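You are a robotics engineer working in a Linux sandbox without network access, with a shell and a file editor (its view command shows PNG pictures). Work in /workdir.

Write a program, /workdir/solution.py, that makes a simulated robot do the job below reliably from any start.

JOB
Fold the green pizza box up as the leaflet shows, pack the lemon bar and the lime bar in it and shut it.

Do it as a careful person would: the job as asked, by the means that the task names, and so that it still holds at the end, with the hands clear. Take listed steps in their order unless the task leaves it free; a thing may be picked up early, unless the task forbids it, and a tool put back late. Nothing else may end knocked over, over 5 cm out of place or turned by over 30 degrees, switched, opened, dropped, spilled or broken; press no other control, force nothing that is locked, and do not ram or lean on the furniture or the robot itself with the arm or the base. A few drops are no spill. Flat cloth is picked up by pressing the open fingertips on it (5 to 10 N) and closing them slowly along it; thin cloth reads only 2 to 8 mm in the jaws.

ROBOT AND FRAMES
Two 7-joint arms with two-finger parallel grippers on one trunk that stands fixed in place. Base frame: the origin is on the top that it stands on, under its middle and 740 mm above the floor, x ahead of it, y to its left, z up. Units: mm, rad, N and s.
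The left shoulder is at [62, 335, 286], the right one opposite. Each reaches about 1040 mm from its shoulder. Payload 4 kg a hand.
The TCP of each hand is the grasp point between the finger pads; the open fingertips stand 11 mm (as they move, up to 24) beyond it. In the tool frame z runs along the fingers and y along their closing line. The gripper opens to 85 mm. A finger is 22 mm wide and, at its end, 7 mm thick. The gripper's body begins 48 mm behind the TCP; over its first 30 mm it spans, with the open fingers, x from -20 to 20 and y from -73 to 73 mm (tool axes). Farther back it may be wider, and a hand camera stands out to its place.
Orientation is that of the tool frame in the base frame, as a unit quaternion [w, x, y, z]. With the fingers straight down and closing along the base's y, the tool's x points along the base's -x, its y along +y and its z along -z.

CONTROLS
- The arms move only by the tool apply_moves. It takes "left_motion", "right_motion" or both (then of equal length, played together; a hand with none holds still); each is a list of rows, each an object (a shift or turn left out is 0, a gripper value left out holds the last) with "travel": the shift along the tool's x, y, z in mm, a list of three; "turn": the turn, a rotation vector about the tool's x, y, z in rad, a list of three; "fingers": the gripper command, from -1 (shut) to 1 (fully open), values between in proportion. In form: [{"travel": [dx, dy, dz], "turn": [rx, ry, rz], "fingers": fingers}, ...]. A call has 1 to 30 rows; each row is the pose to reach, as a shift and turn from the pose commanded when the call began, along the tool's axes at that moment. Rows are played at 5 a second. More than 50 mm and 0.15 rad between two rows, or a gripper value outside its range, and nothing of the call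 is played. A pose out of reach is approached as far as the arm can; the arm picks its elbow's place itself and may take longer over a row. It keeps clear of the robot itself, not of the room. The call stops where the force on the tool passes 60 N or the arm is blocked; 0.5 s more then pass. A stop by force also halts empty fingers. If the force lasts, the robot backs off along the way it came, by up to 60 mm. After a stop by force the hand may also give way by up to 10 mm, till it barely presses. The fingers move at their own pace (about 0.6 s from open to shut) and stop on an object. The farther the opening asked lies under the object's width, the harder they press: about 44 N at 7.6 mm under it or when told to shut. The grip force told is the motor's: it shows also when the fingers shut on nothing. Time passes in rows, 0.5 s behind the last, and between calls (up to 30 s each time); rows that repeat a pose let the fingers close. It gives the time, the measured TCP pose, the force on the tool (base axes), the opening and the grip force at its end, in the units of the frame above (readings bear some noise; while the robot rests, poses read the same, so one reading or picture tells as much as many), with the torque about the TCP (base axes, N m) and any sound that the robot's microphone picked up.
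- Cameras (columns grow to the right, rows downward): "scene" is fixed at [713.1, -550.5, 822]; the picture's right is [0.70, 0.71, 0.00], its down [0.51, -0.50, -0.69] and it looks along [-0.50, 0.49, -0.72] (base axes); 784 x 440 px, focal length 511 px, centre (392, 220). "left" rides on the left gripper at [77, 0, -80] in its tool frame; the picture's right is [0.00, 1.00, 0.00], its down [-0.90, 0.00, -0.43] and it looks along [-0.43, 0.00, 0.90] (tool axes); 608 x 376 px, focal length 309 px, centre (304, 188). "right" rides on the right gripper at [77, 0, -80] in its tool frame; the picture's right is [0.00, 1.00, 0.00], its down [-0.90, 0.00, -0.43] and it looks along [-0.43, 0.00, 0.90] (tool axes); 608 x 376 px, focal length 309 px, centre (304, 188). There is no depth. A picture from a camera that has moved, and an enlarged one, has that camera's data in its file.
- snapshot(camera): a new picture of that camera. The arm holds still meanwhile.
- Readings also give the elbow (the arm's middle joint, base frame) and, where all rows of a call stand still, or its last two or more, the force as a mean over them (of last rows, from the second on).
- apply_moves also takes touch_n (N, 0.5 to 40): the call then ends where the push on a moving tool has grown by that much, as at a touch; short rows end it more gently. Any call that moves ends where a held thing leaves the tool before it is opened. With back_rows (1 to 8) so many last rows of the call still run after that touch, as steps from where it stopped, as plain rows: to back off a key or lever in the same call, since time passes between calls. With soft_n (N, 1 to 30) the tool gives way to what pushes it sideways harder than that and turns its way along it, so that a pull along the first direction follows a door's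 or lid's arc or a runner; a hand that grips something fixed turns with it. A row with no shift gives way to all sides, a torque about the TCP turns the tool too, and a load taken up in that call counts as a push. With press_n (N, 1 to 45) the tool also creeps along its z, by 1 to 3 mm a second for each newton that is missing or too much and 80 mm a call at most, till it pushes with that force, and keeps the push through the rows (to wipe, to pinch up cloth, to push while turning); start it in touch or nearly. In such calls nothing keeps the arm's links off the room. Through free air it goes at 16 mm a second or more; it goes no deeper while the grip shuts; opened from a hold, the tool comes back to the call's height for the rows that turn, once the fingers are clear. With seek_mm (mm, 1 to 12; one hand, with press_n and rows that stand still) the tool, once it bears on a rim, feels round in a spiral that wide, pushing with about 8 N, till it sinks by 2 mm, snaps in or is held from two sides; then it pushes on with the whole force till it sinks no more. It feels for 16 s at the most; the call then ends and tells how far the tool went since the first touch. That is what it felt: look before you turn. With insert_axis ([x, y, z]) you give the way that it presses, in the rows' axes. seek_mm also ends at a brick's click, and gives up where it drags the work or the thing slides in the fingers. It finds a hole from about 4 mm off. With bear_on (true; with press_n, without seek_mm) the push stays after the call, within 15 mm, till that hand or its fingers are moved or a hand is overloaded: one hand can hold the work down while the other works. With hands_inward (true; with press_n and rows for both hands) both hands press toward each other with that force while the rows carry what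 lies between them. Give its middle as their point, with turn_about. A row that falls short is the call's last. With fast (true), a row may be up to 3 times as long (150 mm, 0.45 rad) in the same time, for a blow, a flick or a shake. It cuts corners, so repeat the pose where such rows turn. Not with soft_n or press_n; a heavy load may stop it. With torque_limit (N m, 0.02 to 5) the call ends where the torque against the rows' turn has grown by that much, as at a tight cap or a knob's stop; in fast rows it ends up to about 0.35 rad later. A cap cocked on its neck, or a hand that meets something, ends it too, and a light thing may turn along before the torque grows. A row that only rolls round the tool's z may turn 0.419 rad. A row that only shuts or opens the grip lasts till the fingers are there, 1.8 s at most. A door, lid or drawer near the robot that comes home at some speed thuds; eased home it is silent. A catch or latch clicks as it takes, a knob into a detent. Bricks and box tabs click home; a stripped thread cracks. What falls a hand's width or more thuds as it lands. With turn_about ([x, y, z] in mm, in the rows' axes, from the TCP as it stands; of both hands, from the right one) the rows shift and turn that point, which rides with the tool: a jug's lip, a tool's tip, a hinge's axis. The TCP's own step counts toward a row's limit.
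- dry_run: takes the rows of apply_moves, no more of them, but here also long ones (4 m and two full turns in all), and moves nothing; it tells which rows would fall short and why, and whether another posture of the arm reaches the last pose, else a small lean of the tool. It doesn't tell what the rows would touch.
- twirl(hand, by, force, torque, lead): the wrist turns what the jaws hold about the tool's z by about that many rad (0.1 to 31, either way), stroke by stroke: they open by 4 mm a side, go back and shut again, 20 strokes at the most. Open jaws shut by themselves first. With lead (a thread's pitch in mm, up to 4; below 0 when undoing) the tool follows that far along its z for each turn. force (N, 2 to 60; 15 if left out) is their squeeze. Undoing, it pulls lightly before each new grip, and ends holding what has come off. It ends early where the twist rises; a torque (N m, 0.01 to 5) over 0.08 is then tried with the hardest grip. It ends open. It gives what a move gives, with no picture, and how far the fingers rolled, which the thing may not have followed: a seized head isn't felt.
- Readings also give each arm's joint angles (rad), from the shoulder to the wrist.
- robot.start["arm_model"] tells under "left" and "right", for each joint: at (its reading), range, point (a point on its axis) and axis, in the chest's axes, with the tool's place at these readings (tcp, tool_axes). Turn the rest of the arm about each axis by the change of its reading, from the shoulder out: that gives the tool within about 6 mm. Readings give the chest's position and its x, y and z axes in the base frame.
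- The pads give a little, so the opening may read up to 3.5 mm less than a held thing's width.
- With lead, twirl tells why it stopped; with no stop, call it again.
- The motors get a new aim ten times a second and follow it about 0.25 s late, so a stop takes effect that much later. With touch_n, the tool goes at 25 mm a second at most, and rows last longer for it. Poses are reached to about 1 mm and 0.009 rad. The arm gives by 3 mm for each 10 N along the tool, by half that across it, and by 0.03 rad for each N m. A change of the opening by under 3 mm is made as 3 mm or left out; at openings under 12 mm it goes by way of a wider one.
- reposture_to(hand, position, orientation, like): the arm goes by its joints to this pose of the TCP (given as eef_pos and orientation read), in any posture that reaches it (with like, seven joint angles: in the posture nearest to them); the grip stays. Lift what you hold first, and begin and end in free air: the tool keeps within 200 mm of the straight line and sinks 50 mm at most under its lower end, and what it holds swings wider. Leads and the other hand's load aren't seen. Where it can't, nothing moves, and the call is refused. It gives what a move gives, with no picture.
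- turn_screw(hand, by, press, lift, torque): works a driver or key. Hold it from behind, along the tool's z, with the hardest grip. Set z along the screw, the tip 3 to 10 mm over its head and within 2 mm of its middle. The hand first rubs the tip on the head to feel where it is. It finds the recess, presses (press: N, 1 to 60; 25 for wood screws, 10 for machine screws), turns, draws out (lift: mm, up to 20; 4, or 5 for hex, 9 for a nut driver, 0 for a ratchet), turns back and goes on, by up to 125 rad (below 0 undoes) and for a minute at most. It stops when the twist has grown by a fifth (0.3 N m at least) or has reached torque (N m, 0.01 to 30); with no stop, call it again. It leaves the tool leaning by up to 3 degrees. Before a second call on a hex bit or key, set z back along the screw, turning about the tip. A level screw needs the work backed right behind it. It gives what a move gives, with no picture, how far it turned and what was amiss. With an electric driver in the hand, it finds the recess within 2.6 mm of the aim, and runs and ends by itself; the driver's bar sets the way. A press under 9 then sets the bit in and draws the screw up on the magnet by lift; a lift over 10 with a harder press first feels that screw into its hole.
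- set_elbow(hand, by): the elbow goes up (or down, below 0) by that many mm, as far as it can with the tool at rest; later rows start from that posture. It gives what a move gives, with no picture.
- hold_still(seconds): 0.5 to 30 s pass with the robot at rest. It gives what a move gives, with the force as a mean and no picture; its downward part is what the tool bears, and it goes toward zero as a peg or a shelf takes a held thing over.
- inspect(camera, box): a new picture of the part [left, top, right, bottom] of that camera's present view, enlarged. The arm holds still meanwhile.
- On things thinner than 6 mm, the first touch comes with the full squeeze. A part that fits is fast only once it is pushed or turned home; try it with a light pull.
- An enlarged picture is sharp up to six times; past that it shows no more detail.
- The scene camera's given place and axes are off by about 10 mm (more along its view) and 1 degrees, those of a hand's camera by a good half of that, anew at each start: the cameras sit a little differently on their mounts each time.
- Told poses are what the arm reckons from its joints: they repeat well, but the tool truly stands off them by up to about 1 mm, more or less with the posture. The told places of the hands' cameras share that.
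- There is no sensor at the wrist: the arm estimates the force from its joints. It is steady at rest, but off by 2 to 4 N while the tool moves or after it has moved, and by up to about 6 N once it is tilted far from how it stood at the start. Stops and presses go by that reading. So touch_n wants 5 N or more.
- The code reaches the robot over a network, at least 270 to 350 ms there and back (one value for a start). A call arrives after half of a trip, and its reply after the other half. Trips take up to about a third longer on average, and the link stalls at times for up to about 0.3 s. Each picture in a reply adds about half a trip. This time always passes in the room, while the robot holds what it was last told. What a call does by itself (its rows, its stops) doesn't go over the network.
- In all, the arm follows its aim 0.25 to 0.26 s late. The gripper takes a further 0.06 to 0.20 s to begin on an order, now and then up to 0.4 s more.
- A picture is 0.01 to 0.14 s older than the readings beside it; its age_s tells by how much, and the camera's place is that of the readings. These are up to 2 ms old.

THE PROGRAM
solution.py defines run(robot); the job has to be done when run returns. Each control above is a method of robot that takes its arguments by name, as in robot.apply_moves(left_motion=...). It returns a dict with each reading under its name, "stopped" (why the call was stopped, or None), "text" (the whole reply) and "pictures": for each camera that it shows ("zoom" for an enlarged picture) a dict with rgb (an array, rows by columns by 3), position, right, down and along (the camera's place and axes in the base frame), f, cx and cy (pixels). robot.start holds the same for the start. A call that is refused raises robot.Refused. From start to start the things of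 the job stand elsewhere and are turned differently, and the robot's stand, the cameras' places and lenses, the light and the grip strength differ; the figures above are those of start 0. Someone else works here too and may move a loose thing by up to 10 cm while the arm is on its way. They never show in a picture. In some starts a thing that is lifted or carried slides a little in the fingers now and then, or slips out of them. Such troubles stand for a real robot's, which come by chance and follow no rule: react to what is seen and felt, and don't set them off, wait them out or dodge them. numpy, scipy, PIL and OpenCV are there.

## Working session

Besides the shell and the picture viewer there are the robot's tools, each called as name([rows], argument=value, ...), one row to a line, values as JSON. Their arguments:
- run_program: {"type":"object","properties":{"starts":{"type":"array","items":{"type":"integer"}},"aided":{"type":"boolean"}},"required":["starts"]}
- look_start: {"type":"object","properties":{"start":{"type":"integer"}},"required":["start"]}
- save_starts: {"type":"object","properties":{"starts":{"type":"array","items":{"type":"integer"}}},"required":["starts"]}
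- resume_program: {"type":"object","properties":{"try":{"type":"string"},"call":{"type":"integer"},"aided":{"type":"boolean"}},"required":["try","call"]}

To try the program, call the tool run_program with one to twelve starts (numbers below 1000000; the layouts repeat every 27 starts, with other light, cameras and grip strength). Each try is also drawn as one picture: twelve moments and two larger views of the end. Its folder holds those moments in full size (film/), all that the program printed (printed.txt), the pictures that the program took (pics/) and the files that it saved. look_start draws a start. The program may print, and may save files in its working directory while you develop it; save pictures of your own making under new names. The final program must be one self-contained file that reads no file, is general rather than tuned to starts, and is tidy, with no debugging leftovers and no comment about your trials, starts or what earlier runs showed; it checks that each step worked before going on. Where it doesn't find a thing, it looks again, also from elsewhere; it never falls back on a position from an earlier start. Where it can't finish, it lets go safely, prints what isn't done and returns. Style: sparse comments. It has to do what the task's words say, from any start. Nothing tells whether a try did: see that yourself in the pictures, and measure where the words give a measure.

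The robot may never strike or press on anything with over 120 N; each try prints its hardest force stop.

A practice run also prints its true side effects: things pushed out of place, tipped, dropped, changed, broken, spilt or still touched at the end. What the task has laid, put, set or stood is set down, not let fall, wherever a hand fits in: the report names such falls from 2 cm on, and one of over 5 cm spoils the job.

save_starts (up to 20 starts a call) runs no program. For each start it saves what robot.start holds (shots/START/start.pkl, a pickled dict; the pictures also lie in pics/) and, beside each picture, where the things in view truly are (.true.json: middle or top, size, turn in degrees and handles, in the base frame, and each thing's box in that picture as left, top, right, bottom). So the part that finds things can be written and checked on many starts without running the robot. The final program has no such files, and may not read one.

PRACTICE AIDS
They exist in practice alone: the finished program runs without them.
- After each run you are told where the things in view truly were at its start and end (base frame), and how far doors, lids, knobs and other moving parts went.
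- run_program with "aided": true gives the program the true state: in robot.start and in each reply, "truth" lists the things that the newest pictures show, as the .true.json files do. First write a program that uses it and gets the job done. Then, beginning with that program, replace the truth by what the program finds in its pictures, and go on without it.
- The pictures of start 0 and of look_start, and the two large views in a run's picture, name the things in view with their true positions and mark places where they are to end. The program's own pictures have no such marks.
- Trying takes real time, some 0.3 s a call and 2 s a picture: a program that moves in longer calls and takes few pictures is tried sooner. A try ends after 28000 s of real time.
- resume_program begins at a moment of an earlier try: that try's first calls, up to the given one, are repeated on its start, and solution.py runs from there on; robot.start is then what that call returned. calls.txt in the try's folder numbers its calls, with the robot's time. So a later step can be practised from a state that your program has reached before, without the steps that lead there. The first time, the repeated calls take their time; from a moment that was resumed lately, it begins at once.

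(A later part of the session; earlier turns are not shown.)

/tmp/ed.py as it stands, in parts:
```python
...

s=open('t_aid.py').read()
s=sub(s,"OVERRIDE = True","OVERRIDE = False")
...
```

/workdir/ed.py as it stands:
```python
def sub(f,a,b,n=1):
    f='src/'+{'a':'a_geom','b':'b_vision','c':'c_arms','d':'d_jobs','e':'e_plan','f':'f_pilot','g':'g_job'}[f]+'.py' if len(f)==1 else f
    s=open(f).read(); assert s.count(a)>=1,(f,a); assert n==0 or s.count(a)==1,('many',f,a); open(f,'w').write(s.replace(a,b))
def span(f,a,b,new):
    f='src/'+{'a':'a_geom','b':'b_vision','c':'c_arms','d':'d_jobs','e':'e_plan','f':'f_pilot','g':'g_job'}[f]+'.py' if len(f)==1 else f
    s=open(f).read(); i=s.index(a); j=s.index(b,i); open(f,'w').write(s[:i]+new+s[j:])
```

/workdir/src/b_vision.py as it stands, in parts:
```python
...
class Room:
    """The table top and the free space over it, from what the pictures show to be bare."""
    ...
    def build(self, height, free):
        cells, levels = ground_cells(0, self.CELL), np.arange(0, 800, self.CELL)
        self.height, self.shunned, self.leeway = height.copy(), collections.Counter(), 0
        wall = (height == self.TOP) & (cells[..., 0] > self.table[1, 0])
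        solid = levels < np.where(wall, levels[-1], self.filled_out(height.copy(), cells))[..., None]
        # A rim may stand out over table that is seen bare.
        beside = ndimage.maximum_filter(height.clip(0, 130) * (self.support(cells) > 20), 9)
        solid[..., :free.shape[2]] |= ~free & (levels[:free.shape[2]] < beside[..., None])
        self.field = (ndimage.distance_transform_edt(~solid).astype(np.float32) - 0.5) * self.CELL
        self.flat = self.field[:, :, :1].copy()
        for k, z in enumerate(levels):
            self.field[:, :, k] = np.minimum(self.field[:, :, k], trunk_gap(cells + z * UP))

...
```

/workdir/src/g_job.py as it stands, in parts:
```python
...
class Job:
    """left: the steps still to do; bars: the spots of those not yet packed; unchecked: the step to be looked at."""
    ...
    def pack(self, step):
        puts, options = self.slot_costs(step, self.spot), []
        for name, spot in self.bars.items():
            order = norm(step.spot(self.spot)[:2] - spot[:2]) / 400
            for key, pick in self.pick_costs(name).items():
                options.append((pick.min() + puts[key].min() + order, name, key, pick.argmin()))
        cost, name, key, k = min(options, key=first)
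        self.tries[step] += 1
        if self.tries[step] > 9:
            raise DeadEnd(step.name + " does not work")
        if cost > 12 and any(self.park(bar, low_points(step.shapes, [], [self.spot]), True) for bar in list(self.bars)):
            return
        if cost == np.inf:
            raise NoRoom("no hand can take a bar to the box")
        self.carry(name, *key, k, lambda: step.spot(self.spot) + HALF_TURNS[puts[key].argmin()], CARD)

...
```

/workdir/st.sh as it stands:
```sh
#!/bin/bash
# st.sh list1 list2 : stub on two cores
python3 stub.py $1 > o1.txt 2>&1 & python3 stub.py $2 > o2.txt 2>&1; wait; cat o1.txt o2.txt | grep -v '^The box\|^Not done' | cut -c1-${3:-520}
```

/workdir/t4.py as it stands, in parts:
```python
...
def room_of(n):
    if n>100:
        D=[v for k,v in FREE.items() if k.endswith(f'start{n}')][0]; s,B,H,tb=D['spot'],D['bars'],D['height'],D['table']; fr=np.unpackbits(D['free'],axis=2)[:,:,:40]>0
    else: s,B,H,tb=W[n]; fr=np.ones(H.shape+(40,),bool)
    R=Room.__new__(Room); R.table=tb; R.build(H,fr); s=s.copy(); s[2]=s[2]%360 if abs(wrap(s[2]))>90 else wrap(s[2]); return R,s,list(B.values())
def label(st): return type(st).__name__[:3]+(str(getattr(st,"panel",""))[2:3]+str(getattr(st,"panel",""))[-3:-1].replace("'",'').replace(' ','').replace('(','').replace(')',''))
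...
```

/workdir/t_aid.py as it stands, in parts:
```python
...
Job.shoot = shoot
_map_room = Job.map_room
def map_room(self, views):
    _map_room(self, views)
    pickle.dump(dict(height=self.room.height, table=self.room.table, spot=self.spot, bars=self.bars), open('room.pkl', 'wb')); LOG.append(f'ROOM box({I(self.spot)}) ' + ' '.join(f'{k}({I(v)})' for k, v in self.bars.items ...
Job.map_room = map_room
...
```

View /workdir/v/m.png

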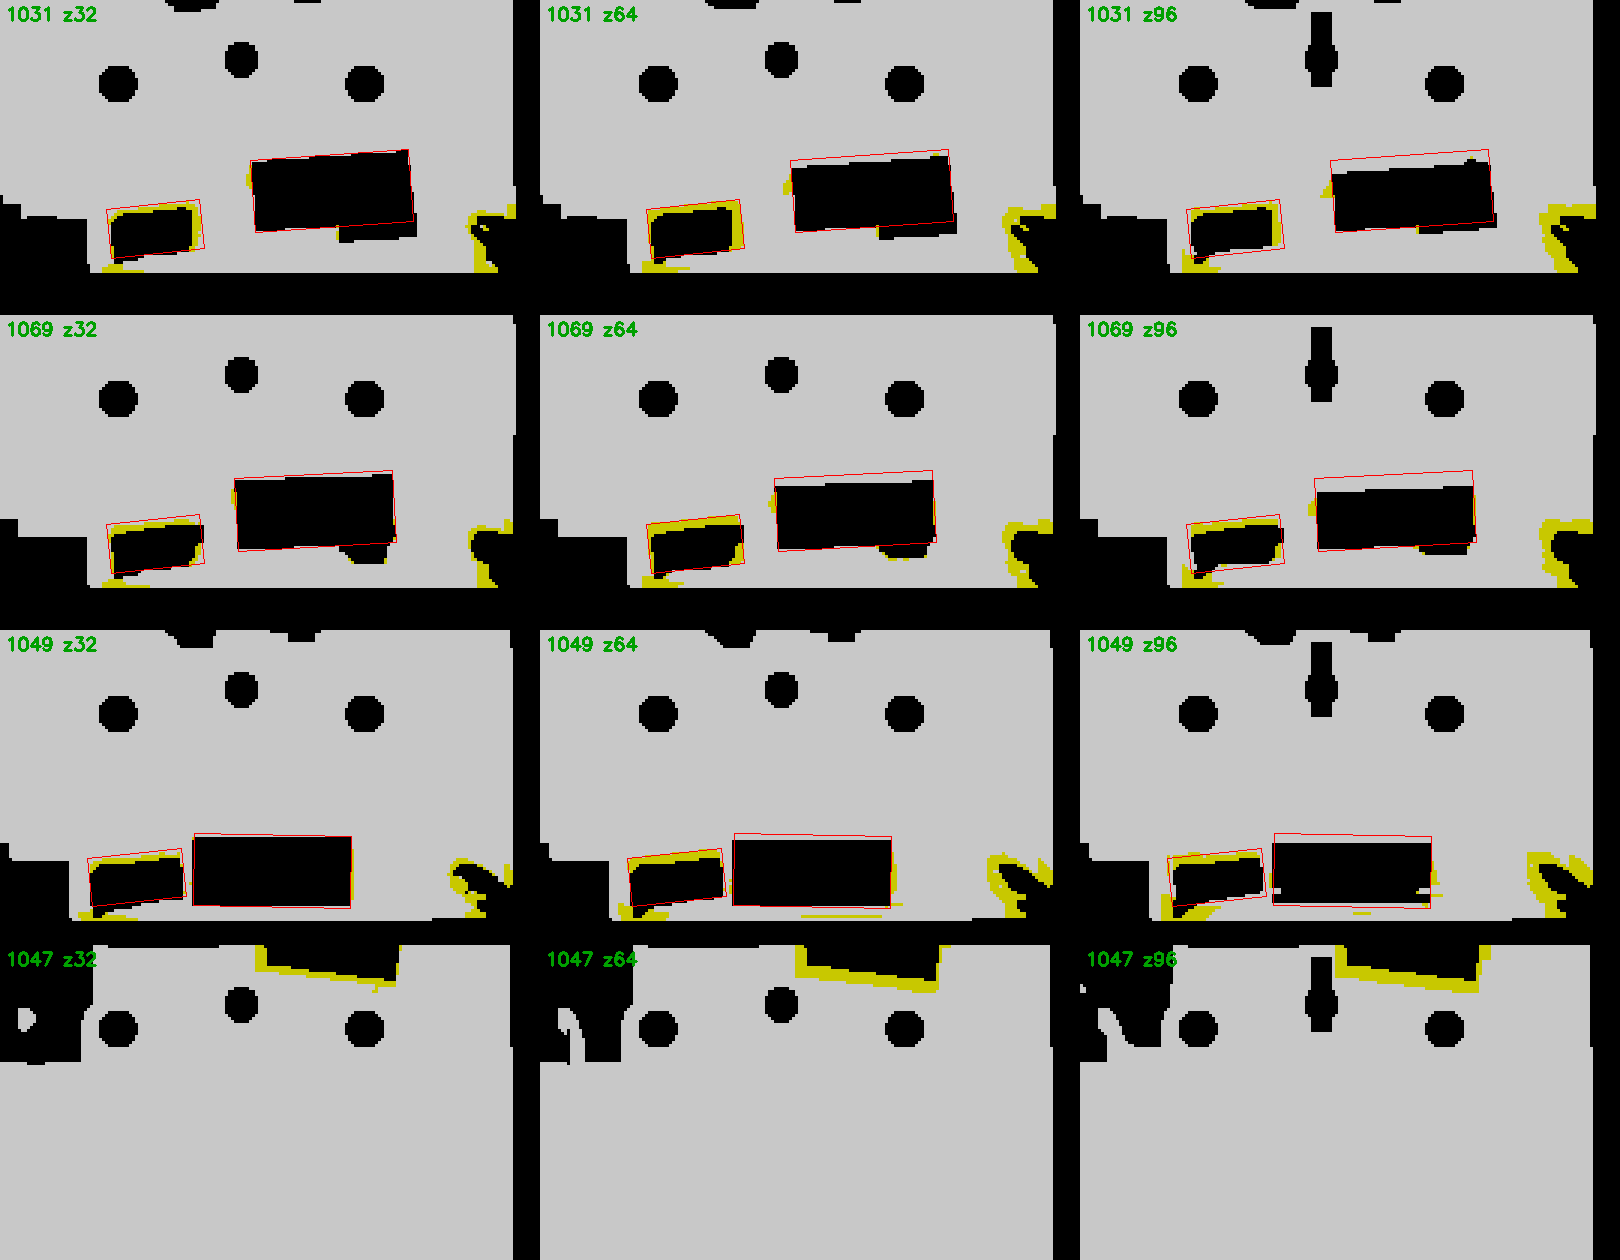

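```bash
cd /workdir && python3 - <<'E'
from ed import *
sub('b','''        self.height, self.shunned, self.leeway = height.copy(), collections.Counter(), 0
''','''        self.shunned, self.leeway = collections.Counter(), 0
''')
sub('g','''        if self.tries[step] > 9:''','''        if self.tries[step] > 14:''')
sub('t_aid.py','''_map_room = Job.map_room
''','''_build = Room.build
def build(self, height, free): self.height, self.free = height.copy(), np.packbits(free, axis=2); _build(self, height, free)
Room.build = build
_map_room = Job.map_room
''')
sub('t_aid.py',"dict(height=self.room.height,","dict(height=self.room.height, free=self.room.free,")
sub('t4.py',"R.build(H,fr);","R.build(H,fr); R.height=H;")
E
n=$(grep -n "held thing left the tool; .*@" runs/105_start1109/log.txt | head -1 | cut -d: -f1); sed -n "$((n-16)),$((n+14))p" runs/105_start1109/log.txt | cut -c1-210; grep -n "lemon(" runs/105_start1109/log.txt | cut -c1-50 | head -3
./st.sh "1031 1069 1042 1043 1044 1001" "1109 1022 1049 1099 1014 1047" 1000
```

```text
  MEND right 211->122
  #436 819s apply |l*8 p(250 48 143) w66/0 F(2 1 0) |r F(2 0 0) 
  #437 821s set_e |l F(2 1 0) |r F(2 0 0) right hand out of reach, approached as far as the arm can: row 1
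  MEND right 122->68
  #439 825s apply |l*13 p(202 -283 143) w66/0 F(0 1 0) |r F(2 0 0) 
  ~ (213 -87 -1) sh0.61 d2.0 
  SEE  err([ 1.2  0.6 -0.9]) e--:-14
  #442 827s apply |l*3 p(202 -280 62) w66/0 F(-1 -1 -1) |r F(2 0 0) 
  #444 830s apply |l*6 p(202 -280 26) w66/0 F(1 0 1) |r F(2 0 0) 
  #445 832s apply |l*3 p(201 -280 27) w52/0 F(1 1 0) |r F(2 0 0) 
  #446 834s apply |l*3 p(201 -280 27) w44/2 F(2 2 2) |r F(2 0 0) 
  #447 835s hold_ |l F(2 2 2) |r F(2 0 0) 
  #448 837s hold_ |l F(2 1 2) |r F(2 0 0) 
  #449 838s hold_ |l F(2 1 2) |r F(2 0 0) 
  #450 839s apply |l*2 p(202 -280 45) w44/3 F(1 -1 -2) |r F(2 0 0) 
  #452 843s apply |l*13 p(213 -108 94) w44/2 F(1 0 0) |r F(2 0 0) stopped in row 13 (left hand): the held thing left the tool; the commanded pose is now the measured one T: lime(214 -108 -1)(1, 71.0)
TROUBLE stopped in row 13 (left hand): the held thing left the tool; the commanded pose is now the measured one @must<follow<carry<h<pack
  #453 844s hold_ |l F(0 0 -1) |r F(2 0 0) 
  #454 846s hold_ |l F(0 0 -1) |r F(2 0 0) 
  #455 847s hold_ |l F(0 0 -1) |r F(2 0 0) 
  #457 851s apply |l*13 p(202 -280 44) w44/2 F(-1 0 0) |r F(2 0 0)  T: lime(202 -282 -80)(0, 20.0)
  #458 852s apply |l*1 p(203 -279 43) w44/2 F(0 -2 1) |r F(2 0 0) 
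  #459 854s apply |l*4 p(202 -280 31) w44/3 F(0 0 -1) |r F(2 0 0) stopped in row 4 (left hand): the force on the tool changed by as much as was asked; the commanded pose now lies on the row's line, as far along
  #460 856s apply |l*3 p(202 -280 31) w54/0 F(0 0 0) |r F(2 0 0) 
  #461 857s apply |l*4 p(203 -279 145) w54/0 F(0 -1 0) |r F(2 0 0) 
  ~ (214 -87 -1) sh0.60 d2.0 
  SEE  err([ 2.4  0.6 -0.8]) e--:-13
CARRY lime left 1/1 (203 -279 99)->(214 -106 -1)
  #465 860s apply |l*3 p(203 -277 144) w66/0 F(-2 0 1) |r*3 p(22 -212 330) w0/20 F(1 0 0) 
  ~ (213 -88 -1) sh0.59 d1.9 
  SEE  err([ 0.9  0.2 -0.7]) e--:-12
7:ROOM box(165 53 -17) lemon(24 -196 -57) lime(171
16:ROOM box(165 53 -17) lemon(24 -196 -57) lime(17
315:  #373 723s apply |l*3 p(5 -163 26) w46/1 F(0 
1031 <3legs 3s> Fols1 dragr[210, -176, 24] carry:lemon,l[17, -181, 85]>[-40, -200, 120] <9legs 1s> dragr[210, -176, 24] carry:lime,l[272, -171, -8]>[480, -40, 300] <5legs 4s> !!there is no clear way for the lime bar dragr[180, -132, 36] carry:lime,l[272, -171, -8]>[-60, -320, 120] <8legs 2s> <3legs 1s> dragr[180, -132, 36] <6legs 1s> <4legs 1s> Fols-1 Eare1 Eare1 dragl[150, -22, 12] Eare-1 Eare-1 Lif <6legs 0s> Rol <5legs 1s> Loc dragl[240, -286, 12] <4legs 0s> Folw-1 Folw1 Folala Rai dragl[180, -66, 12] carry:lime,l[-61, -318, -60]>[171, -23, 12] <5legs 1s> carry:lemon,l[-40, -200, -60]>[184, -85, 12] Low Pre | robot 806s calls 269 slack 0 cpu 64
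1069 <4legs 2s> Fols1 dragr[165, -132, 36] carry:lemon,l[57, -179, -86]>[-60, -220, 270] <6legs 1s> dragr[165, -132, 36] carry:lime,l[262, -210, 32]>[280, 520, 0] !!there is no clear way for the hands dragr[165, -132, 36] carry:lime,l[262, -210, 32]>[240, 520, 300] <9legs 2s> <5legs 6s> dragr[165, -132, 36] <4legs 1s> Fols-1 Eare1 Eare1 dragl[165, -44, 12] Eare-1 Eare-1 Lif <4legs 0s> Rol <6legs 1s> Loc dragr[240, -330, 12] Folw-1 <3legs 0s> Folw1 Folala <3legs 0s> Rai dragr[180, -44, 12] carry:lemon,l[-60, -218, 90]>[171, -1, 12] carry:lime,l[239, 522, 120]>[184, -63, 12] <6legs 2s> <9legs 13s> Low Pre | robot 838s calls 274 slack -1 cpu 72
1042 <6legs 2s> Fols1 dragr[150, -132, 48] carry:lemon,r[56, -179, -86]>[-60, -240, 120] dragr[150, -132, 48] carry:lime,l[262, -210, 32]>[280, 520, 0] <4legs 0s> <5legs 1s> dragr[150, -132, 48] <5legs 1s> Fols-1 Eare1 <4legs 0s> Eare-1 Eare1 dragl[150, -22, 12] Eare-1 Lif <5legs 0s> Rol <5legs 1s> Loc dragl[240, -330, 12] <4legs 0s> Folw-1 <3legs 0s> Folw1 Folala Rai carry:lemon,l[-62, -237, -60]>[231, -287, 12] <10legs 8s> dragr[180, -44, 12] carry:lime,l[280, 520, -180]>[184, -63, 12] <4legs 0s> <6legs 4s> Low Pre | robot 809s calls 268 slack 0 cpu 55
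1043 <4legs 1s> Fols-1 dragr[120, 132, 24] carry:lime,l[211, -126, -6]>[240, -300, 0] dragr[120, 88, 12] Fols1 Eare1 Eare-1 dragr[180, -44, 12] carry:lemon,l[45, -147, -39]>[-20, -160, 270] <5legs 0s> dragr[165, -44, 12] Eare-1 <4legs 0s> Eare1 Lif <5legs 1s> Rol <3legs 0s> Loc <5legs 0s> Folw-1 <4legs 0s> Folw1 dragl[210, -132, 0] Folala Rai carry:lime,l[240, -300, -180]>[210, -88, 0] <4legs 1s> carry:lemon,l[-20, -160, 90]>[210, -151, 0] <4legs 0s> dragl[180, -88, 0] Low Pre | robot 756s calls 250 slack 8 cpu 53
1044 carry:lime,l[182, -255, 79]>[340, -360, 300] <5legs 2s> <3legs 0s> Fols1 dragl[210, -110, 24] <6legs 0s> Fols-1 Eare1 Eare1 dragl[165, -44, 12] Eare-1 Eare-1 Lif <5legs 0s> Rol <8legs 1s> Loc <5legs 0s> Folw-1 <6legs 0s> Folw1 dragl[180, -22, -12] <3legs 0s> Folala Rai carry:lime,r[339, -358, 120]>[189, 21, -12] <3legs 0s> carry:lemon,l[-4, -217, 71]>[176, -41, -12] <5legs 1s> dragl[180, -66, 0] <4legs 0s> Low Pre | robot 750s calls 249 slack -14 cpu 56
1001 <4legs 2s> Fols1 dragl[165, 110, 12] <4legs 0s> Fols-1 Eare1 Eare-1 dragl[195, 0, 12] Eare1 <3legs 0s> Eare-1 Lif Rol Loc <4legs 0s> Folw1 dragl[210, -88, 0] <3legs 0s> <6legs 0s> Folw-1 Folala Rai carry:lemon,l[26, -196, -56]>[210, -44, 0] <4legs 1s> carry:lime,l[173, -294, -80]>[210, -107, 0] Low Pre | robot 642s calls 214 slack -6 cpu 53
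1109 <5legs 3s> Fols1 dragl[165, 110, 12] <3legs 0s> Fols-1 Eare1 Eare-1 dragl[195, 0, 12] <8legs 1s> Eare-1 <3legs 0s> Eare1 Lif Rol Loc <4legs 1s> Folw1 dragl[195, -110, 0] <4legs 1s> <6legs 0s> Folw-1 Folala Rai carry:lemon,l[24, -195, -56]>[195, -66, 0] carry:lime,l[171, -294, -81]>[220, -300, 210] carry:lime,l[225, -297, 30]>[195, -129, 0] <4legs 0s> <5legs 1s> Low Pre | robot 697s calls 233 slack 3 cpu 65
1022 <3legs 1s> Fols1 dragl[210, 88, 12] <3legs 0s> <3legs 0s> Fols-1 Eare1 Eare-1 Eare-1 Eare1 Lif Rol Loc dragl[210, -22, 0] <3legs 0s> Folw-1 <3legs 0s> Folw1 Folala Rai carry:lime,l[139, -189, -93]>[210, 22, 0] carry:lemon,l[-3, -163, 64]>[210, -41, 0] Low Pre | robot 633s calls 205 slack -4 cpu 69
1049 <3legs 1s> Fols1 dragl[210, 88, 12] <4legs 0s> <3legs 0s> Fols-1 Eare-1 Eare1 Eare1 dragl[225, 88, 0] Eare-1 Lif Rol Loc <4legs 0s> Folw1 dragl[225, -22, 0] <4legs 0s> <3legs 0s> Folw-1 Folala Rai carry:lemon,l[-2, -165, 64]>[225, 22, 0] carry:lime,l[139, -191, -92]>[225, -41, 0] <3legs 0s> Low Pre | robot 654s calls 216 slack -3 cpu 68
1099 <3legs 3s> Fols1 dragr[165, 110, 12] <4legs 0s> Fols-1 Eare1 <7legs 1s> Eare1 dragl[225, 0, 12] <5legs 0s> Eare-1 Eare-1 Lif Rol Loc <3legs 0s> Folw-1 dragl[300, -110, 36] <4legs 1s> <4legs 0s> Folw1 <3legs 0s> Folala <5legs 0s> Rai carry:lemon,l[216, -282, -68]>[274, -74, 36] <4legs 0s> carry:lime,l[41, -148, -21]>[311, -125, 36] <4legs 0s> dragl[180, -22, 12] <4legs 0s> Low Pre | robot 730s calls 236 slack -2 cpu 53
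1014 <5legs 3s> Fols1 dragl[210, 88, 12] Fols-1 Eare1 Eare-1 Eare-1 Eare1 Lif Rol Loc dragl[180, -110, -12] <4legs 0s> Folw-1 <4legs 0s> Folw1 <4legs 0s> Folala Rai carry:lime,l[318, -205, 39]>[189, -67, -12] <3legs 0s> carry:lemon,l[21, -171, -89]>[176, -129, -12] Low Pre | robot 607s calls 201 slack -3 cpu 64
1047 <5legs 2s> Fols-1 dragr[255, 22, 180] <3legs 0s> Fols1 <3legs 0s> Eare-1 <3legs 0s> Eare1 <4legs 0s> Eare-1 <4legs 0s> Eare1 <3legs 0s> Lif Rol Loc dragr[225, 88, 180] <7legs 0s> Folw-1 Folw1 Folala Rai carry:lemon,l[160, 530, 17]>[225, 44, 360] carry:lime,l[29, 652, -60]>[225, 107, 360] <4legs 0s> Low <4legs 0s> Pre | robot 680s calls 214 slack 7 cpu 80
```

```bash
cd /workdir && ls && cat mk.sh && wc -l src/*.py && ./mk.sh && wc solution.py && awk 'length>120' solution.py | wc -l && python3 -m pyflakes solution.py 2>&1 | head
```

```text
__pycache__
avg.npy
cal.pkl
camstats.pkl
cn.py
colours.pkl
dbg.py
dbg2.py
dbg3.py
dj.py
dl.py
dv.py
e1.py
e10.py
e11.py
e12.py
e13.py
e14.py
e15.py
e16.py
e17.py
e18.py
e19.py
e2.py
e20.py
e21.py
e22.py
e23.py
e24.py
e25.py
e26.py
e27.py
e28.py
e29.py
e3.py
e30.py
e31.py
e32.py
e33.py
e34.py
e35.py
e36.py
e37.py
e38.py
e39.py
e4.py
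e40.py
e41.py
e42.py
e43.py
e44.py
e45.py
e46.py
e47.py
e48.py
e49.py
e5.py
e50.py
e51.py
e52.py
e6.py
e7.py
e8.py
e9.py
ed.py
exp.py
exp2.py
fail18.pkl
fail50.pkl
freeA.pkl
freeB.pkl
lc.sh
lg.sh
lib0.py
lx.sh
mem.py
mk.sh
mkexp.py
mont.py
mv.py
o1.txt
o2.txt
old_d_jobs.py.txt
pics
pr.py
pv.py
pv2.py
rb.py
rect.py
rl.sh
roll.py
rooms.pkl
rooms8.pkl
rooms_raw.pkl
rs.py
runs
seen.pkl
shots
sm.py
solution.py
src
src_bak1
src_bak2
src_bak3
src_bak4
src_bak5
src_bak6
st.sh
start0
stats.py
stub.py
sv.py
t1.py
t10.py
t11.py
t12.py
t13.py
t14.py
t15.py
t16.py
t17.py
t18.py
t19.py
t2.py
t20.py
t21.py
t22.py
t23.py
t3.py
t30.py
t31.py
t32.py
t33.py
t34.py
t35.py
t36.py
t37.py
t38.py
t39.py
t4.py
t40.py
t41.py
t42.py
t43.py
t44.py
t5.py
t50.py
t51.py
t52.py
t53.py
t54.py
t55.py
t56.py
t57.py
t58.py
t59.py
t6.py
t60.py
t61.py
t62.py
t63.py
t64.py
t65.py
t7.py
t8.py
t9.py
t_aid.py
t_probe.py
t_rep.py
t_res.py
t_survey.py
t_tug.py
tr.sh
tv.py
v
x1.py
x2.py
x3.py
x4.py
x5.py
x6.py
x7.py
x_base.py
#!/bin/bash
cat src/[a-z]_*.py "$@" > solution.py; python3 -m py_compile solution.py && wc -l solution.py
   311 src/a_geom.py
   439 src/b_vision.py
   130 src/c_arms.py
   433 src/d_jobs.py
   191 src/e_plan.py
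   257 src/f_pilot.py
   490 src/g_job.py
  2251 total
2251 solution.py
  2251  13348 107775 solution.py
0
python3.13: No module named pyflakes
```

```bash
cd /workdir && cat tr.sh && cat t_aid.py | head -120
```

```text
#!/bin/bash
# tr.sh RUNPREFIX : troubles
for d in runs/$1*; do echo "== ${d#runs/} mend $(grep -c MEND $d/log.txt) dry $(grep -c '#dry' $d/log.txt) retry: $(grep -E '^DO .*try[1-9]' $d/log.txt | awk '{print $2 $3}' | tr '\n' ' ')"; grep -oE "^TROUBLE.*|^BERTH.*|LEEWAY [A-Za-z]*|MOVED [^)]*\)|^Traceback|^[A-Za-z]*Error.*" $d/log.txt | cut -c1-${2:-130} | uniq -c | head -12; done


# ---- dev patch: logs, saved views, truth
import pickle, time, traceback
OVERRIDE = False
LOG, SHOTS, OTHERS = [], [], {}
NAMES = {'left side': ('side', -1), 'right side': ('side', 1), 'back wall': 'back', 'front wall': 'front', 'wall top': 'rim', 'inner wall': 'inner', 'lid': 'lid', 'lid flap': 'flap',
         'left lid wing': ('wing', -1), 'right lid wing': ('wing', 1), 'left back ear': ('ear', -1, 1), 'right back ear': ('ear', 1, 1), 'left front ear': ('ear', -1, -1), 'right front ear': ('ear', 1, -1)}
TRUTH = dict(angles={}, bars={}, spot=None, tilt={})
def short(k): return k if isinstance(k, str) else k[0][0] + ''.join('-+'[v > 0] for v in k[1:])
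def label(st): return type(st).__name__ + (' ' + short(st.panel) if hasattr(st, 'panel') else '')
def I(v): return ' '.join(str(int(round(x))) for x in v)
def absorb(r):
    old = dict(TRUTH['angles']), TRUTH['spot'], dict(TRUTH['bars']); o = []
    for t in r.get('truth') or []:
        n = t['name']
        if n == 'green pizza box': TRUTH['spot'] = np.r_[t['centre'][:2], wrap(t['yaw'] - 90) + 90]; TRUTH['tilt']['box'] = t.get('tilt')
        elif n[16:] in NAMES and 'now' in t: TRUTH['angles'][NAMES[n[16:]]] = t['now']
        elif not n.startswith('green pizza') and not n.endswith(' bar'):
            c = np.array(t['centre'][:2]); was = OTHERS.setdefault(n, c)
            if norm(c - was) > 2.5: o.append(f'MOVED {n}({I(c - was)})'); OTHERS[n] = c
        elif n.endswith(' bar') and n[:-4] in BARS: TRUTH['bars'][n[:-4]] = np.r_[t['centre'][:2], wrap(t['yaw'] - 90, 180)]; TRUTH['tilt'][n] = (t.get('tilt'), t['centre'][2])
    o += [f'{short(k)}={v:.0f}' for k, v in TRUTH['angles'].items() if abs(v - old[0].get(k, 0)) > 0.9]
    if TRUTH['spot'] is not None and (old[1] is None or moved(old[1], TRUTH['spot']) > 0.9): o.append(f"box({I(TRUTH['spot'])})")
    o += [f"{k}({I(v)}){TRUTH['tilt'][k + ' bar']}" for k, v in TRUTH['bars'].items() if k not in old[2] or moved(old[2][k], v) > 1.5]
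    return ' '.join(o)
class Spy:
    def __init__(s, robot): s.r, s.start, s.Refused, s.n = robot, robot.start, robot.Refused, 0; absorb(robot.start)
    def __getattr__(s, name):
        def call(**k):
            r = getattr(s.r, name)(**k); s.n += 1; t = absorb(r)
            if name == 'dry_run':
                if 'short by' in r['text']: LOG.append('  #dry ' + r['text'][:200].replace('\n', ' '))
                return r
            o = f"  #{s.n} {r.get('time', 0):.0f}s {name[:5]}"
            if name != 'snapshot':
                for h in HANDS:
                    m = k.get(h + '_motion')
                    o += f" |{h[0]}" + (f"*{len(m)} p({I(r[h + '_eef_pos'])}) w{r[h + '_gripper_width']:.0f}/{r[h + '_gripper_force']:.0f}" if m else '') + f" F({I(r[h + '_contact_force'])})"
                o += ' ' + ' '.join(l[:150] for l in r['text'].split('\n') if l and not l.startswith(('time', 'left_', 'right_', 'chest', 'pictures', 'left joints', 'right joints', 'stops so')))
            if name != 'snapshot' or t: LOG.append(o + (' T: ' + t if t else ''))
            return r
        return call
def spy_on(cls, name, f):
    g = getattr(cls, name)
    def h(self, *a, **k):
        LOG.append(f(self, *a, **k)); flush(); return g(self, *a, **k)
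    setattr(cls, name, h)
def flush():
    open('log.txt', 'w').write('\n'.join(LOG) + '\n'); pickle.dump(SHOTS, open('shots.pkl', 'wb'))
def wayinfo(w):
    q = w.poses[1]; hd, ln = stance(q.R); return f'({I(q.p)}) h{hd:.0f} l({I(ln)})'
spy_on(Job, 'do', lambda s, st, roles: f"DO {'LEEWAY ' * (s.room.leeway > 0)}{label(st)} try{s.tries[st]} box({I(s.spot)}) " + ' '.join(f'{h}:{wayinfo(w)}' for h, w in roles.items()))
spy_on(Job, 'drag', lambda s, h, w, sp: f'DRAG {"LEEWAY " * (s.room.leeway > 0)}{h} {wayinfo(w)} ({I(sp[0])})->({I(sp[-1])}) n{len(sp)}')
spy_on(Job, 'carry', lambda s, n, h, i, k, g, f: f'CARRY {n} {h} {i}/{k} ({I(s.bars[n])})->({I(g())})')
spy_on(Job, 'recover', lambda s, t: f'TROUBLE {t} @' + '<'.join(f.name for f in traceback.extract_tb(t.__traceback__)[::-1][:5]))
spy_on(Job, 'stand_back', lambda s, p, e: f'STANDBACK {e} {s.sought}')
_mend = Arms.mend_elbow
def mend(self, h, slack):
    dev = lambda: norm(arm_shape(h, *self.aim[h][:2])[0] - self.last[h + '_elbow']); a = dev(); _mend(self, h, slack)
    if a > slack: LOG.append(f'  MEND {h} {a:.0f}->{dev():.0f}')
Arms.mend_elbow = mend
_search = Flight.search
def search(self):
    if self.berth: LOG.append(f'BERTH {self.berth}')
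    return _search(self)
Flight.search = search
_shoot = Job.shoot
def shoot(self, hands=HANDS):
    V = _shoot(self, hands)
    SHOTS.append(dict(call=self.arms.robot.n, last={k: v for k, v in self.arms.last.items() if k not in ('pictures', 'truth')}, told=[(v.told, v.f, v.centre) for v in V],
                      mounts=self.mounts.errors.copy(), trust=self.mounts.trust.copy(), spot=self.spot, angles=dict(self.angles), bars=dict(self.bars), by=traceback.extract_stack()[-2].name,
                      step=getattr(self, 'watching', None), truth=pickle.loads(pickle.dumps(TRUTH))))
    return V
Job.shoot = shoot
_build = Room.build
def build(self, height, free): self.height, self.free = height.copy(), np.packbits(free, axis=2); _build(self, height, free)
Room.build = build
_map_room = Job.map_room
def map_room(self, views):
    _map_room(self, views)
    pickle.dump(dict(height=self.room.height, free=self.room.free, table=self.room.table, spot=self.spot, bars=self.bars), open('room.pkl', 'wb')); LOG.append(f'ROOM box({I(self.spot)}) ' + ' '.join(f'{k}({I(v)})' for k, v in self.bars.items()) + f' table({I(self.room.table.ravel())})')
Job.map_room = map_room
_fit, FITS = fit_box, []
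def fit_box(*a, **k):
    f = _fit(*a, **k); FITS.append(f); del FITS[:-1]; return f
_study = study
def study(*a):
    f = _study(*a); LOG.append(f'  ~ ({I(f.spot)}) sh{f.share:.2f} d{f.doubt:.1f} ' + ' '.join(f'{short(k)}={f.angles[k]:.0f}±{f.blur[k]:.0f}' for k in a[-1])); return f
_confirm = Job.confirm_box
def confirm(self):
    try: _confirm(self)
    finally: f = FITS[-1]; LOG.append(f'  ~ confirm {np.round(f.spot - self.spot, 1)} sh{f.share:.2f} d{f.doubt:.1f}')
Job.confirm_box = confirm
_look = Job.look
def look(self, step=Step()):
    self.watching = label(step) if type(step) is not Step else None
    _look(self, step)
    o = 'SEE ' + (label(step) + ' ' + ' '.join(f'{short(k)}={self.angles.get(k, 0):.0f}' for k in step.watch) if self.watching else '')
    if TRUTH['spot'] is not None:
        o += f" err({np.round(self.spot - TRUTH['spot'], 1)}) " + ' '.join(f'{short(k)}:{self.angles.get(k, 0) - v:+.0f}' for k, v in TRUTH['angles'].items() if abs(self.angles.get(k, 0) - v) > 6)
    LOG.append(o if self.watching else '  ' + o); self.watching = None
Job.look = look
_run = run
def run(robot):
    t = time.time()
    try: _run(Spy(robot))
    except Exception: LOG.append(traceback.format_exc()); print(traceback.format_exc(limit=-2)[-300:])
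    finally: LOG.append(f'END real {time.time() - t:.0f}s'); flush()
_plan = Plan.__init__
def plan_init(self, *a):
    _plan(self, *a); LOG.append('PLAN ' + ' '.join(f'{label(s)}:{np.isfinite(c).sum()}' + f'/LEEWAY{self.leeway[s]}' * (self.leeway[s] > 0) for s, c in self.own.items()))
Plan.__init__ = plan_init
spy_on(Job, 'slide', lambda s, n, h, w, k, sh: f'SLIDE {n} {h} at({I(w.at.p)}) l({I(stance(w.at.R)[1])}) k{k} ({I(s.bars[n])}) by({I(sh)}) leeway{s.room.leeway}')
```

run_program(starts=[218,219,221,223,226,228,231,232,233,235,239,241], aided=false)

```text
start 218: the program ran to its end; ended at 900 s after 447 calls; force stops 0; side effects: none; picture: runs/106_start218/film.png
truly, at the start (base frame, mm): green pizza box middle [166.0, 53.0, 2.0], turned -17.0 degrees; lemon bar middle [26.0, -195.0, 10.0], turned 34.0 degrees; green pizza box inside top [166.0, 55.0, 3.0], turned -17.0 degrees; lime bar middle [173.0, -292.0, 10.0], turned -170.0 degrees; leaflet middle [440.0, 133.0, 133.0], turned -93.0 degrees; loaf tin middle [495.0, -280.0, 35.0], turned -84.0 degrees; green pizza box right side middle [264.0, 24.0, 2.0], turned to -0.0 degrees (shut 90.0, open 0.0); green pizza box right back ear middle [294.0, 127.0, 2.0], turned to 0.0 degrees (shut 90.0, open 0.0); green pizza box right front ear middle [233.0, -79.0, 2.0], turned to -0.0 degrees (shut 90.0, open 0.0); green pizza box right lid wing middle [314.0, 231.0, 2.0], turned to 0.0 degrees (shut 90.0, open 0.0)
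truly, at the end (base frame, mm): green pizza box inside top [213.0, -93.0, 3.0], turned -1.0 degrees; green pizza box lid middle [213.0, -90.0, 51.0], turned to 90.8 degrees (shut 90.0, open 0.0); green pizza box back wall middle [215.0, -13.0, 27.0], turned to 90.5 degrees (shut 90.0, open 0.0); green pizza box left lid wing middle [141.0, -91.0, 31.0], turned to 87.9 degrees (shut 90.0, open 0.0); green pizza box left side middle [137.0, -93.0, 27.0], turned to 89.8 degrees (shut 90.0, open 0.0); green pizza box wall top middle [212.0, -173.0, 53.0], turned to 79.2 degrees (shut 90.0, open 0.0); green pizza box right lid wing middle [286.0, -94.0, 31.0], turned to 88.0 degrees (shut 90.0, open 0.0); green pizza box right side middle [290.0, -96.0, 27.0], turned to 89.9 degrees (shut 90.0, open 0.0); green pizza box lid flap middle [212.0, -162.0, 29.0], turned to 101.3 degrees (shut 90.0, open 0.0); green pizza box inner wall middle [212.0, -169.0, 29.0], turned to 99.9 degrees (shut 90.0, open 0.0); green pizza box front wall middle [212.0, -176.0, 27.0], turned to 89.6 degrees (shut 90.0, open 0.0); leaflet middle [440.0, 133.0, 133.0], turned -93.0 degrees; loaf tin middle [495.0, -280.0, 35.0], turned -84.0 degrees
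truly, parts that move: green pizza box right side turns from 90 (shut) to 0 (open) degrees: -0 at the start, -0.1 to 158 on the way, 89.9 at the end; green pizza box right back ear turns from 90 (shut) to 0 (open) degrees: 0 at the start, -69 to 159.8 on the way, 91.4 at the end; green pizza box right front ear turns from 90 (shut) to 0 (open) degrees: -0 at the start, -66.2 to 159.6 on the way, 89.6 at the end; green pizza box right lid wing turns from 90 (shut) to 0 (open) degrees: 0 at the start, -0.1 to 101.7 on the way, 88 at the end; green pizza box back wall turns from 90 (shut) to 0 (open) degrees: -0 at the start, -4.1 to 90.5 on the way, 90.5 at the end; green pizza box left back ear turns from 90 (shut) to 0 (open) degrees: 0 at the start, -68.4 to 157.6 on the way, 90.5 at the end; green pizza box lid turns from 90 (shut) to 0 (open) degrees: 0 at the start, -0.7 to 90.8 on the way, 90.8 at the end; green pizza box left lid wing turns from 90 (shut) to 0 (open) degrees: 0 at the start, -0.1 to 103.3 on the way, 87.9 at the end
The box is folded, holds both bars and is shut.

start 219: the program ran to its end; ended at 819 s after 438 calls; force stops 0; side effects: none; picture: runs/106_start219/film.png
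truly, at the start (base frame, mm): green pizza box middle [202.0, -124.0, 2.0], turned -158.0 degrees; lemon bar middle [236.0, 179.0, 10.0], turned -165.0 degrees; green pizza box inside top [203.0, -126.0, 3.0], turned -158.0 degrees; lime bar middle [-1.0, 116.0, 10.0], turned -96.0 degrees; green pizza box left back ear middle [337.0, -185.0, 2.0], turned to 0.0 degrees (shut 90.0, open 0.0); green pizza box left side middle [297.0, -86.0, 2.0], turned to -0.0 degrees (shut 90.0, open 0.0); green pizza box left lid wing middle [368.0, -287.0, 2.0], turned to 0.0 degrees (shut 90.0, open 0.0); green pizza box left front ear middle [256.0, 14.0, 2.0], turned to -0.0 degrees (shut 90.0, open 0.0); green pizza box back wall middle [243.0, -224.0, 2.0], turned to -0.0 degrees (shut 90.0, open 0.0); green pizza box lid middle [282.0, -318.0, 2.0], turned to -0.0 degrees (shut 90.0, open 0.0); green pizza box front wall middle [162.0, -25.0, 2.0], turned to -0.0 degrees (shut 90.0, open 0.0); green pizza box wall top middle [151.0, 2.0, 2.0], turned to -0.0 degrees (shut 90.0, open 0.0); green pizza box lid flap middle [318.0, -408.0, 2.0], turned to 0.0 degrees (shut 90.0, open 0.0); green pizza box right back ear middle [148.0, -262.0, 2.0], turned to 0.0 degrees (shut 90.0, open 0.0); green pizza box inner wall middle [140.0, 28.0, 2.0], turned to -0.0 degrees (shut 90.0, open 0.0); green pizza box right side middle [108.0, -163.0, 2.0], turned to -0.0 degrees (shut 90.0, open 0.0)
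truly, at the end (base frame, mm): green pizza box middle [216.0, 96.0, 2.0], turned 180.0 degrees; green pizza box inside top [216.0, 94.0, 3.0], turned 180.0 degrees; green pizza box back wall middle [216.0, 15.0, 27.0], turned to 90.5 degrees (shut 90.0, open 0.0); green pizza box lid middle [216.0, 92.0, 50.0], turned to 91.1 degrees (shut 90.0, open 0.0); green pizza box left lid wing middle [289.0, 94.0, 31.0], turned to 88.0 degrees (shut 90.0, open 0.0); green pizza box left side middle [293.0, 96.0, 27.0], turned to 89.9 degrees (shut 90.0, open 0.0); green pizza box right lid wing middle [143.0, 94.0, 31.0], turned to 87.9 degrees (shut 90.0, open 0.0); green pizza box right side middle [139.0, 96.0, 27.0], turned to 89.8 degrees (shut 90.0, open 0.0); green pizza box wall top middle [216.0, 175.0, 53.0], turned to 80.0 degrees (shut 90.0, open 0.0); green pizza box lid flap middle [216.0, 163.0, 28.0], turned to 101.1 degrees (shut 90.0, open 0.0); green pizza box inner wall middle [216.0, 171.0, 29.0], turned to 99.1 degrees (shut 90.0, open 0.0); green pizza box front wall middle [216.0, 178.0, 27.0], turned to 89.5 degrees (shut 90.0, open 0.0)
truly, parts that move: green pizza box left back ear turns from 90 (shut) to 0 (open) degrees: 0 at the start, -68.2 to 157.1 on the way, 90 at the end; green pizza box left side turns from 90 (shut) to 0 (open) degrees: -0 at the start, -0.1 to 157.8 on the way, 89.9 at the end; green pizza box left lid wing turns from 90 (shut) to 0 (open) degrees: 0 at the start, -0.1 to 104.1 on the way, 88 at the end; green pizza box left front ear turns from 90 (shut) to 0 (open) degrees: -0 at the start, -68.3 to 158.6 on the way, 89.6 at the end; green pizza box back wall turns from 90 (shut) to 0 (open) degrees: -0 at the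 start, -3.6 to 90.5 on the way, 90.5 at the end; green pizza box lid turns from 90 (shut) to 0 (open) degrees: -0 at the start, -0.7 to 91.1 on the way, 91.1 at the end; green pizza box front wall turns from 90 (shut) to 0 (open) degrees: -0 at the start, -0.8 to 90.5 on the way, 89.5 at the end; green pizza box wall top turns from 90 (shut) to 0 (open) degrees: -0 at the start, -0.1 to 81 on the way, 80 at the end
The box is folded, holds both bars and is shut.

start 221: the program ran to its end; ended at 1084 s after 567 calls; force stops 0; side effects: none; picture: runs/106_start221/film.png
truly, at the start (base frame, mm): green pizza box middle [50.0, 179.0, 2.0], turned 5.0 degrees; lemon bar middle [18.0, -181.0, 10.0], turned 175.0 degrees; green pizza box inside top [50.0, 180.0, 3.0], turned 5.0 degrees; lime bar middle [272.0, -172.0, 10.0], turned 82.0 degrees; leaflet middle [343.0, 240.0, 133.0], turned -86.0 degrees; loaf tin middle [445.0, -230.0, 35.0], turned -84.0 degrees; green pizza box right side middle [152.0, 187.0, 2.0], turned to -0.0 degrees (shut 90.0, open 0.0); green pizza box right front ear middle [161.0, 80.0, 2.0], turned to -0.0 degrees (shut 90.0, open 0.0)
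truly, at the end (base frame, mm): green pizza box middle [182.0, -53.0, 2.0], turned 13.0 degrees; green pizza box lid middle [180.0, -49.0, 50.0], turned to 91.5 degrees (shut 90.0, open 0.0); green pizza box right lid wing middle [252.0, -35.0, 30.0], turned to 88.0 degrees (shut 90.0, open 0.0); green pizza box right side middle [256.0, -36.0, 27.0], turned to 90.3 degrees (shut 90.0, open 0.0); green pizza box wall top middle [199.0, -130.0, 53.0], turned to 78.9 degrees (shut 90.0, open 0.0); green pizza box back wall middle [163.0, 26.0, 27.0], turned to 90.5 degrees (shut 90.0, open 0.0); green pizza box inner wall middle [198.0, -126.0, 29.0], turned to 100.1 degrees (shut 90.0, open 0.0); green pizza box front wall middle [200.0, -133.0, 27.0], turned to 89.6 degrees (shut 90.0, open 0.0); green pizza box left lid wing middle [110.0, -68.0, 30.0], turned to 87.9 degrees (shut 90.0, open 0.0); green pizza box left side middle [107.0, -71.0, 27.0], turned to 89.4 degrees (shut 90.0, open 0.0); leaflet middle [343.0, 240.0, 133.0], turned -86.0 degrees; loaf tin middle [445.0, -230.0, 35.0], turned -84.0 degrees
truly, parts that move: green pizza box right side turns from 90 (shut) to 0 (open) degrees: -0 at the start, -0.1 to 157.1 on the way, 90.3 at the end; green pizza box right front ear turns from 90 (shut) to 0 (open) degrees: -0 at the start, -64.7 to 155.3 on the way, 89.6 at the end; green pizza box front wall turns from 90 (shut) to 0 (open) degrees: -0 at the start, -0.1 to 90 on the way, 89.6 at the end; green pizza box back wall turns from 90 (shut) to 0 (open) degrees: -0 at the start, -2.6 to 90.5 on the way, 90.5 at the end; green pizza box wall top turns from 90 (shut) to 0 (open) degrees: -0 at the start, -0 to 80.8 on the way, 78.9 at the end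; green pizza box inner wall turns from 90 (shut) to 0 (open) degrees: 0 at the start, 0 to 107.9 on the way, 100.1 at the end; green pizza box right back ear turns from 90 (shut) to 0 (open) degrees: 0 at the start, -66 to 160.5 on the way, 92 at the end; green pizza box right lid wing turns from 90 (shut) to 0 (open) degrees: 0 at the start, -0.1 to 101.4 on the way, 88 at the end
The box is folded, holds both bars and is shut.

start 223: the program ran to its end; ended at 1163 s after 626 calls; force stops 0; side effects: none; picture: runs/106_start223/film.png
truly, at the start (base frame, mm): green pizza box middle [101.0, -161.0, 2.0], turned -172.0 degrees; lemon bar middle [104.0, 98.0, 10.0], turned 91.0 degrees; green pizza box inside top [101.0, -163.0, 3.0], turned -172.0 degrees; lime bar middle [70.0, 198.0, 10.0], turned 117.0 degrees; green pizza box left lid wing middle [220.0, -360.0, 2.0], turned to 0.0 degrees (shut 90.0, open 0.0); green pizza box lid flap middle [141.0, -465.0, 2.0], turned to 0.0 degrees (shut 90.0, open 0.0)
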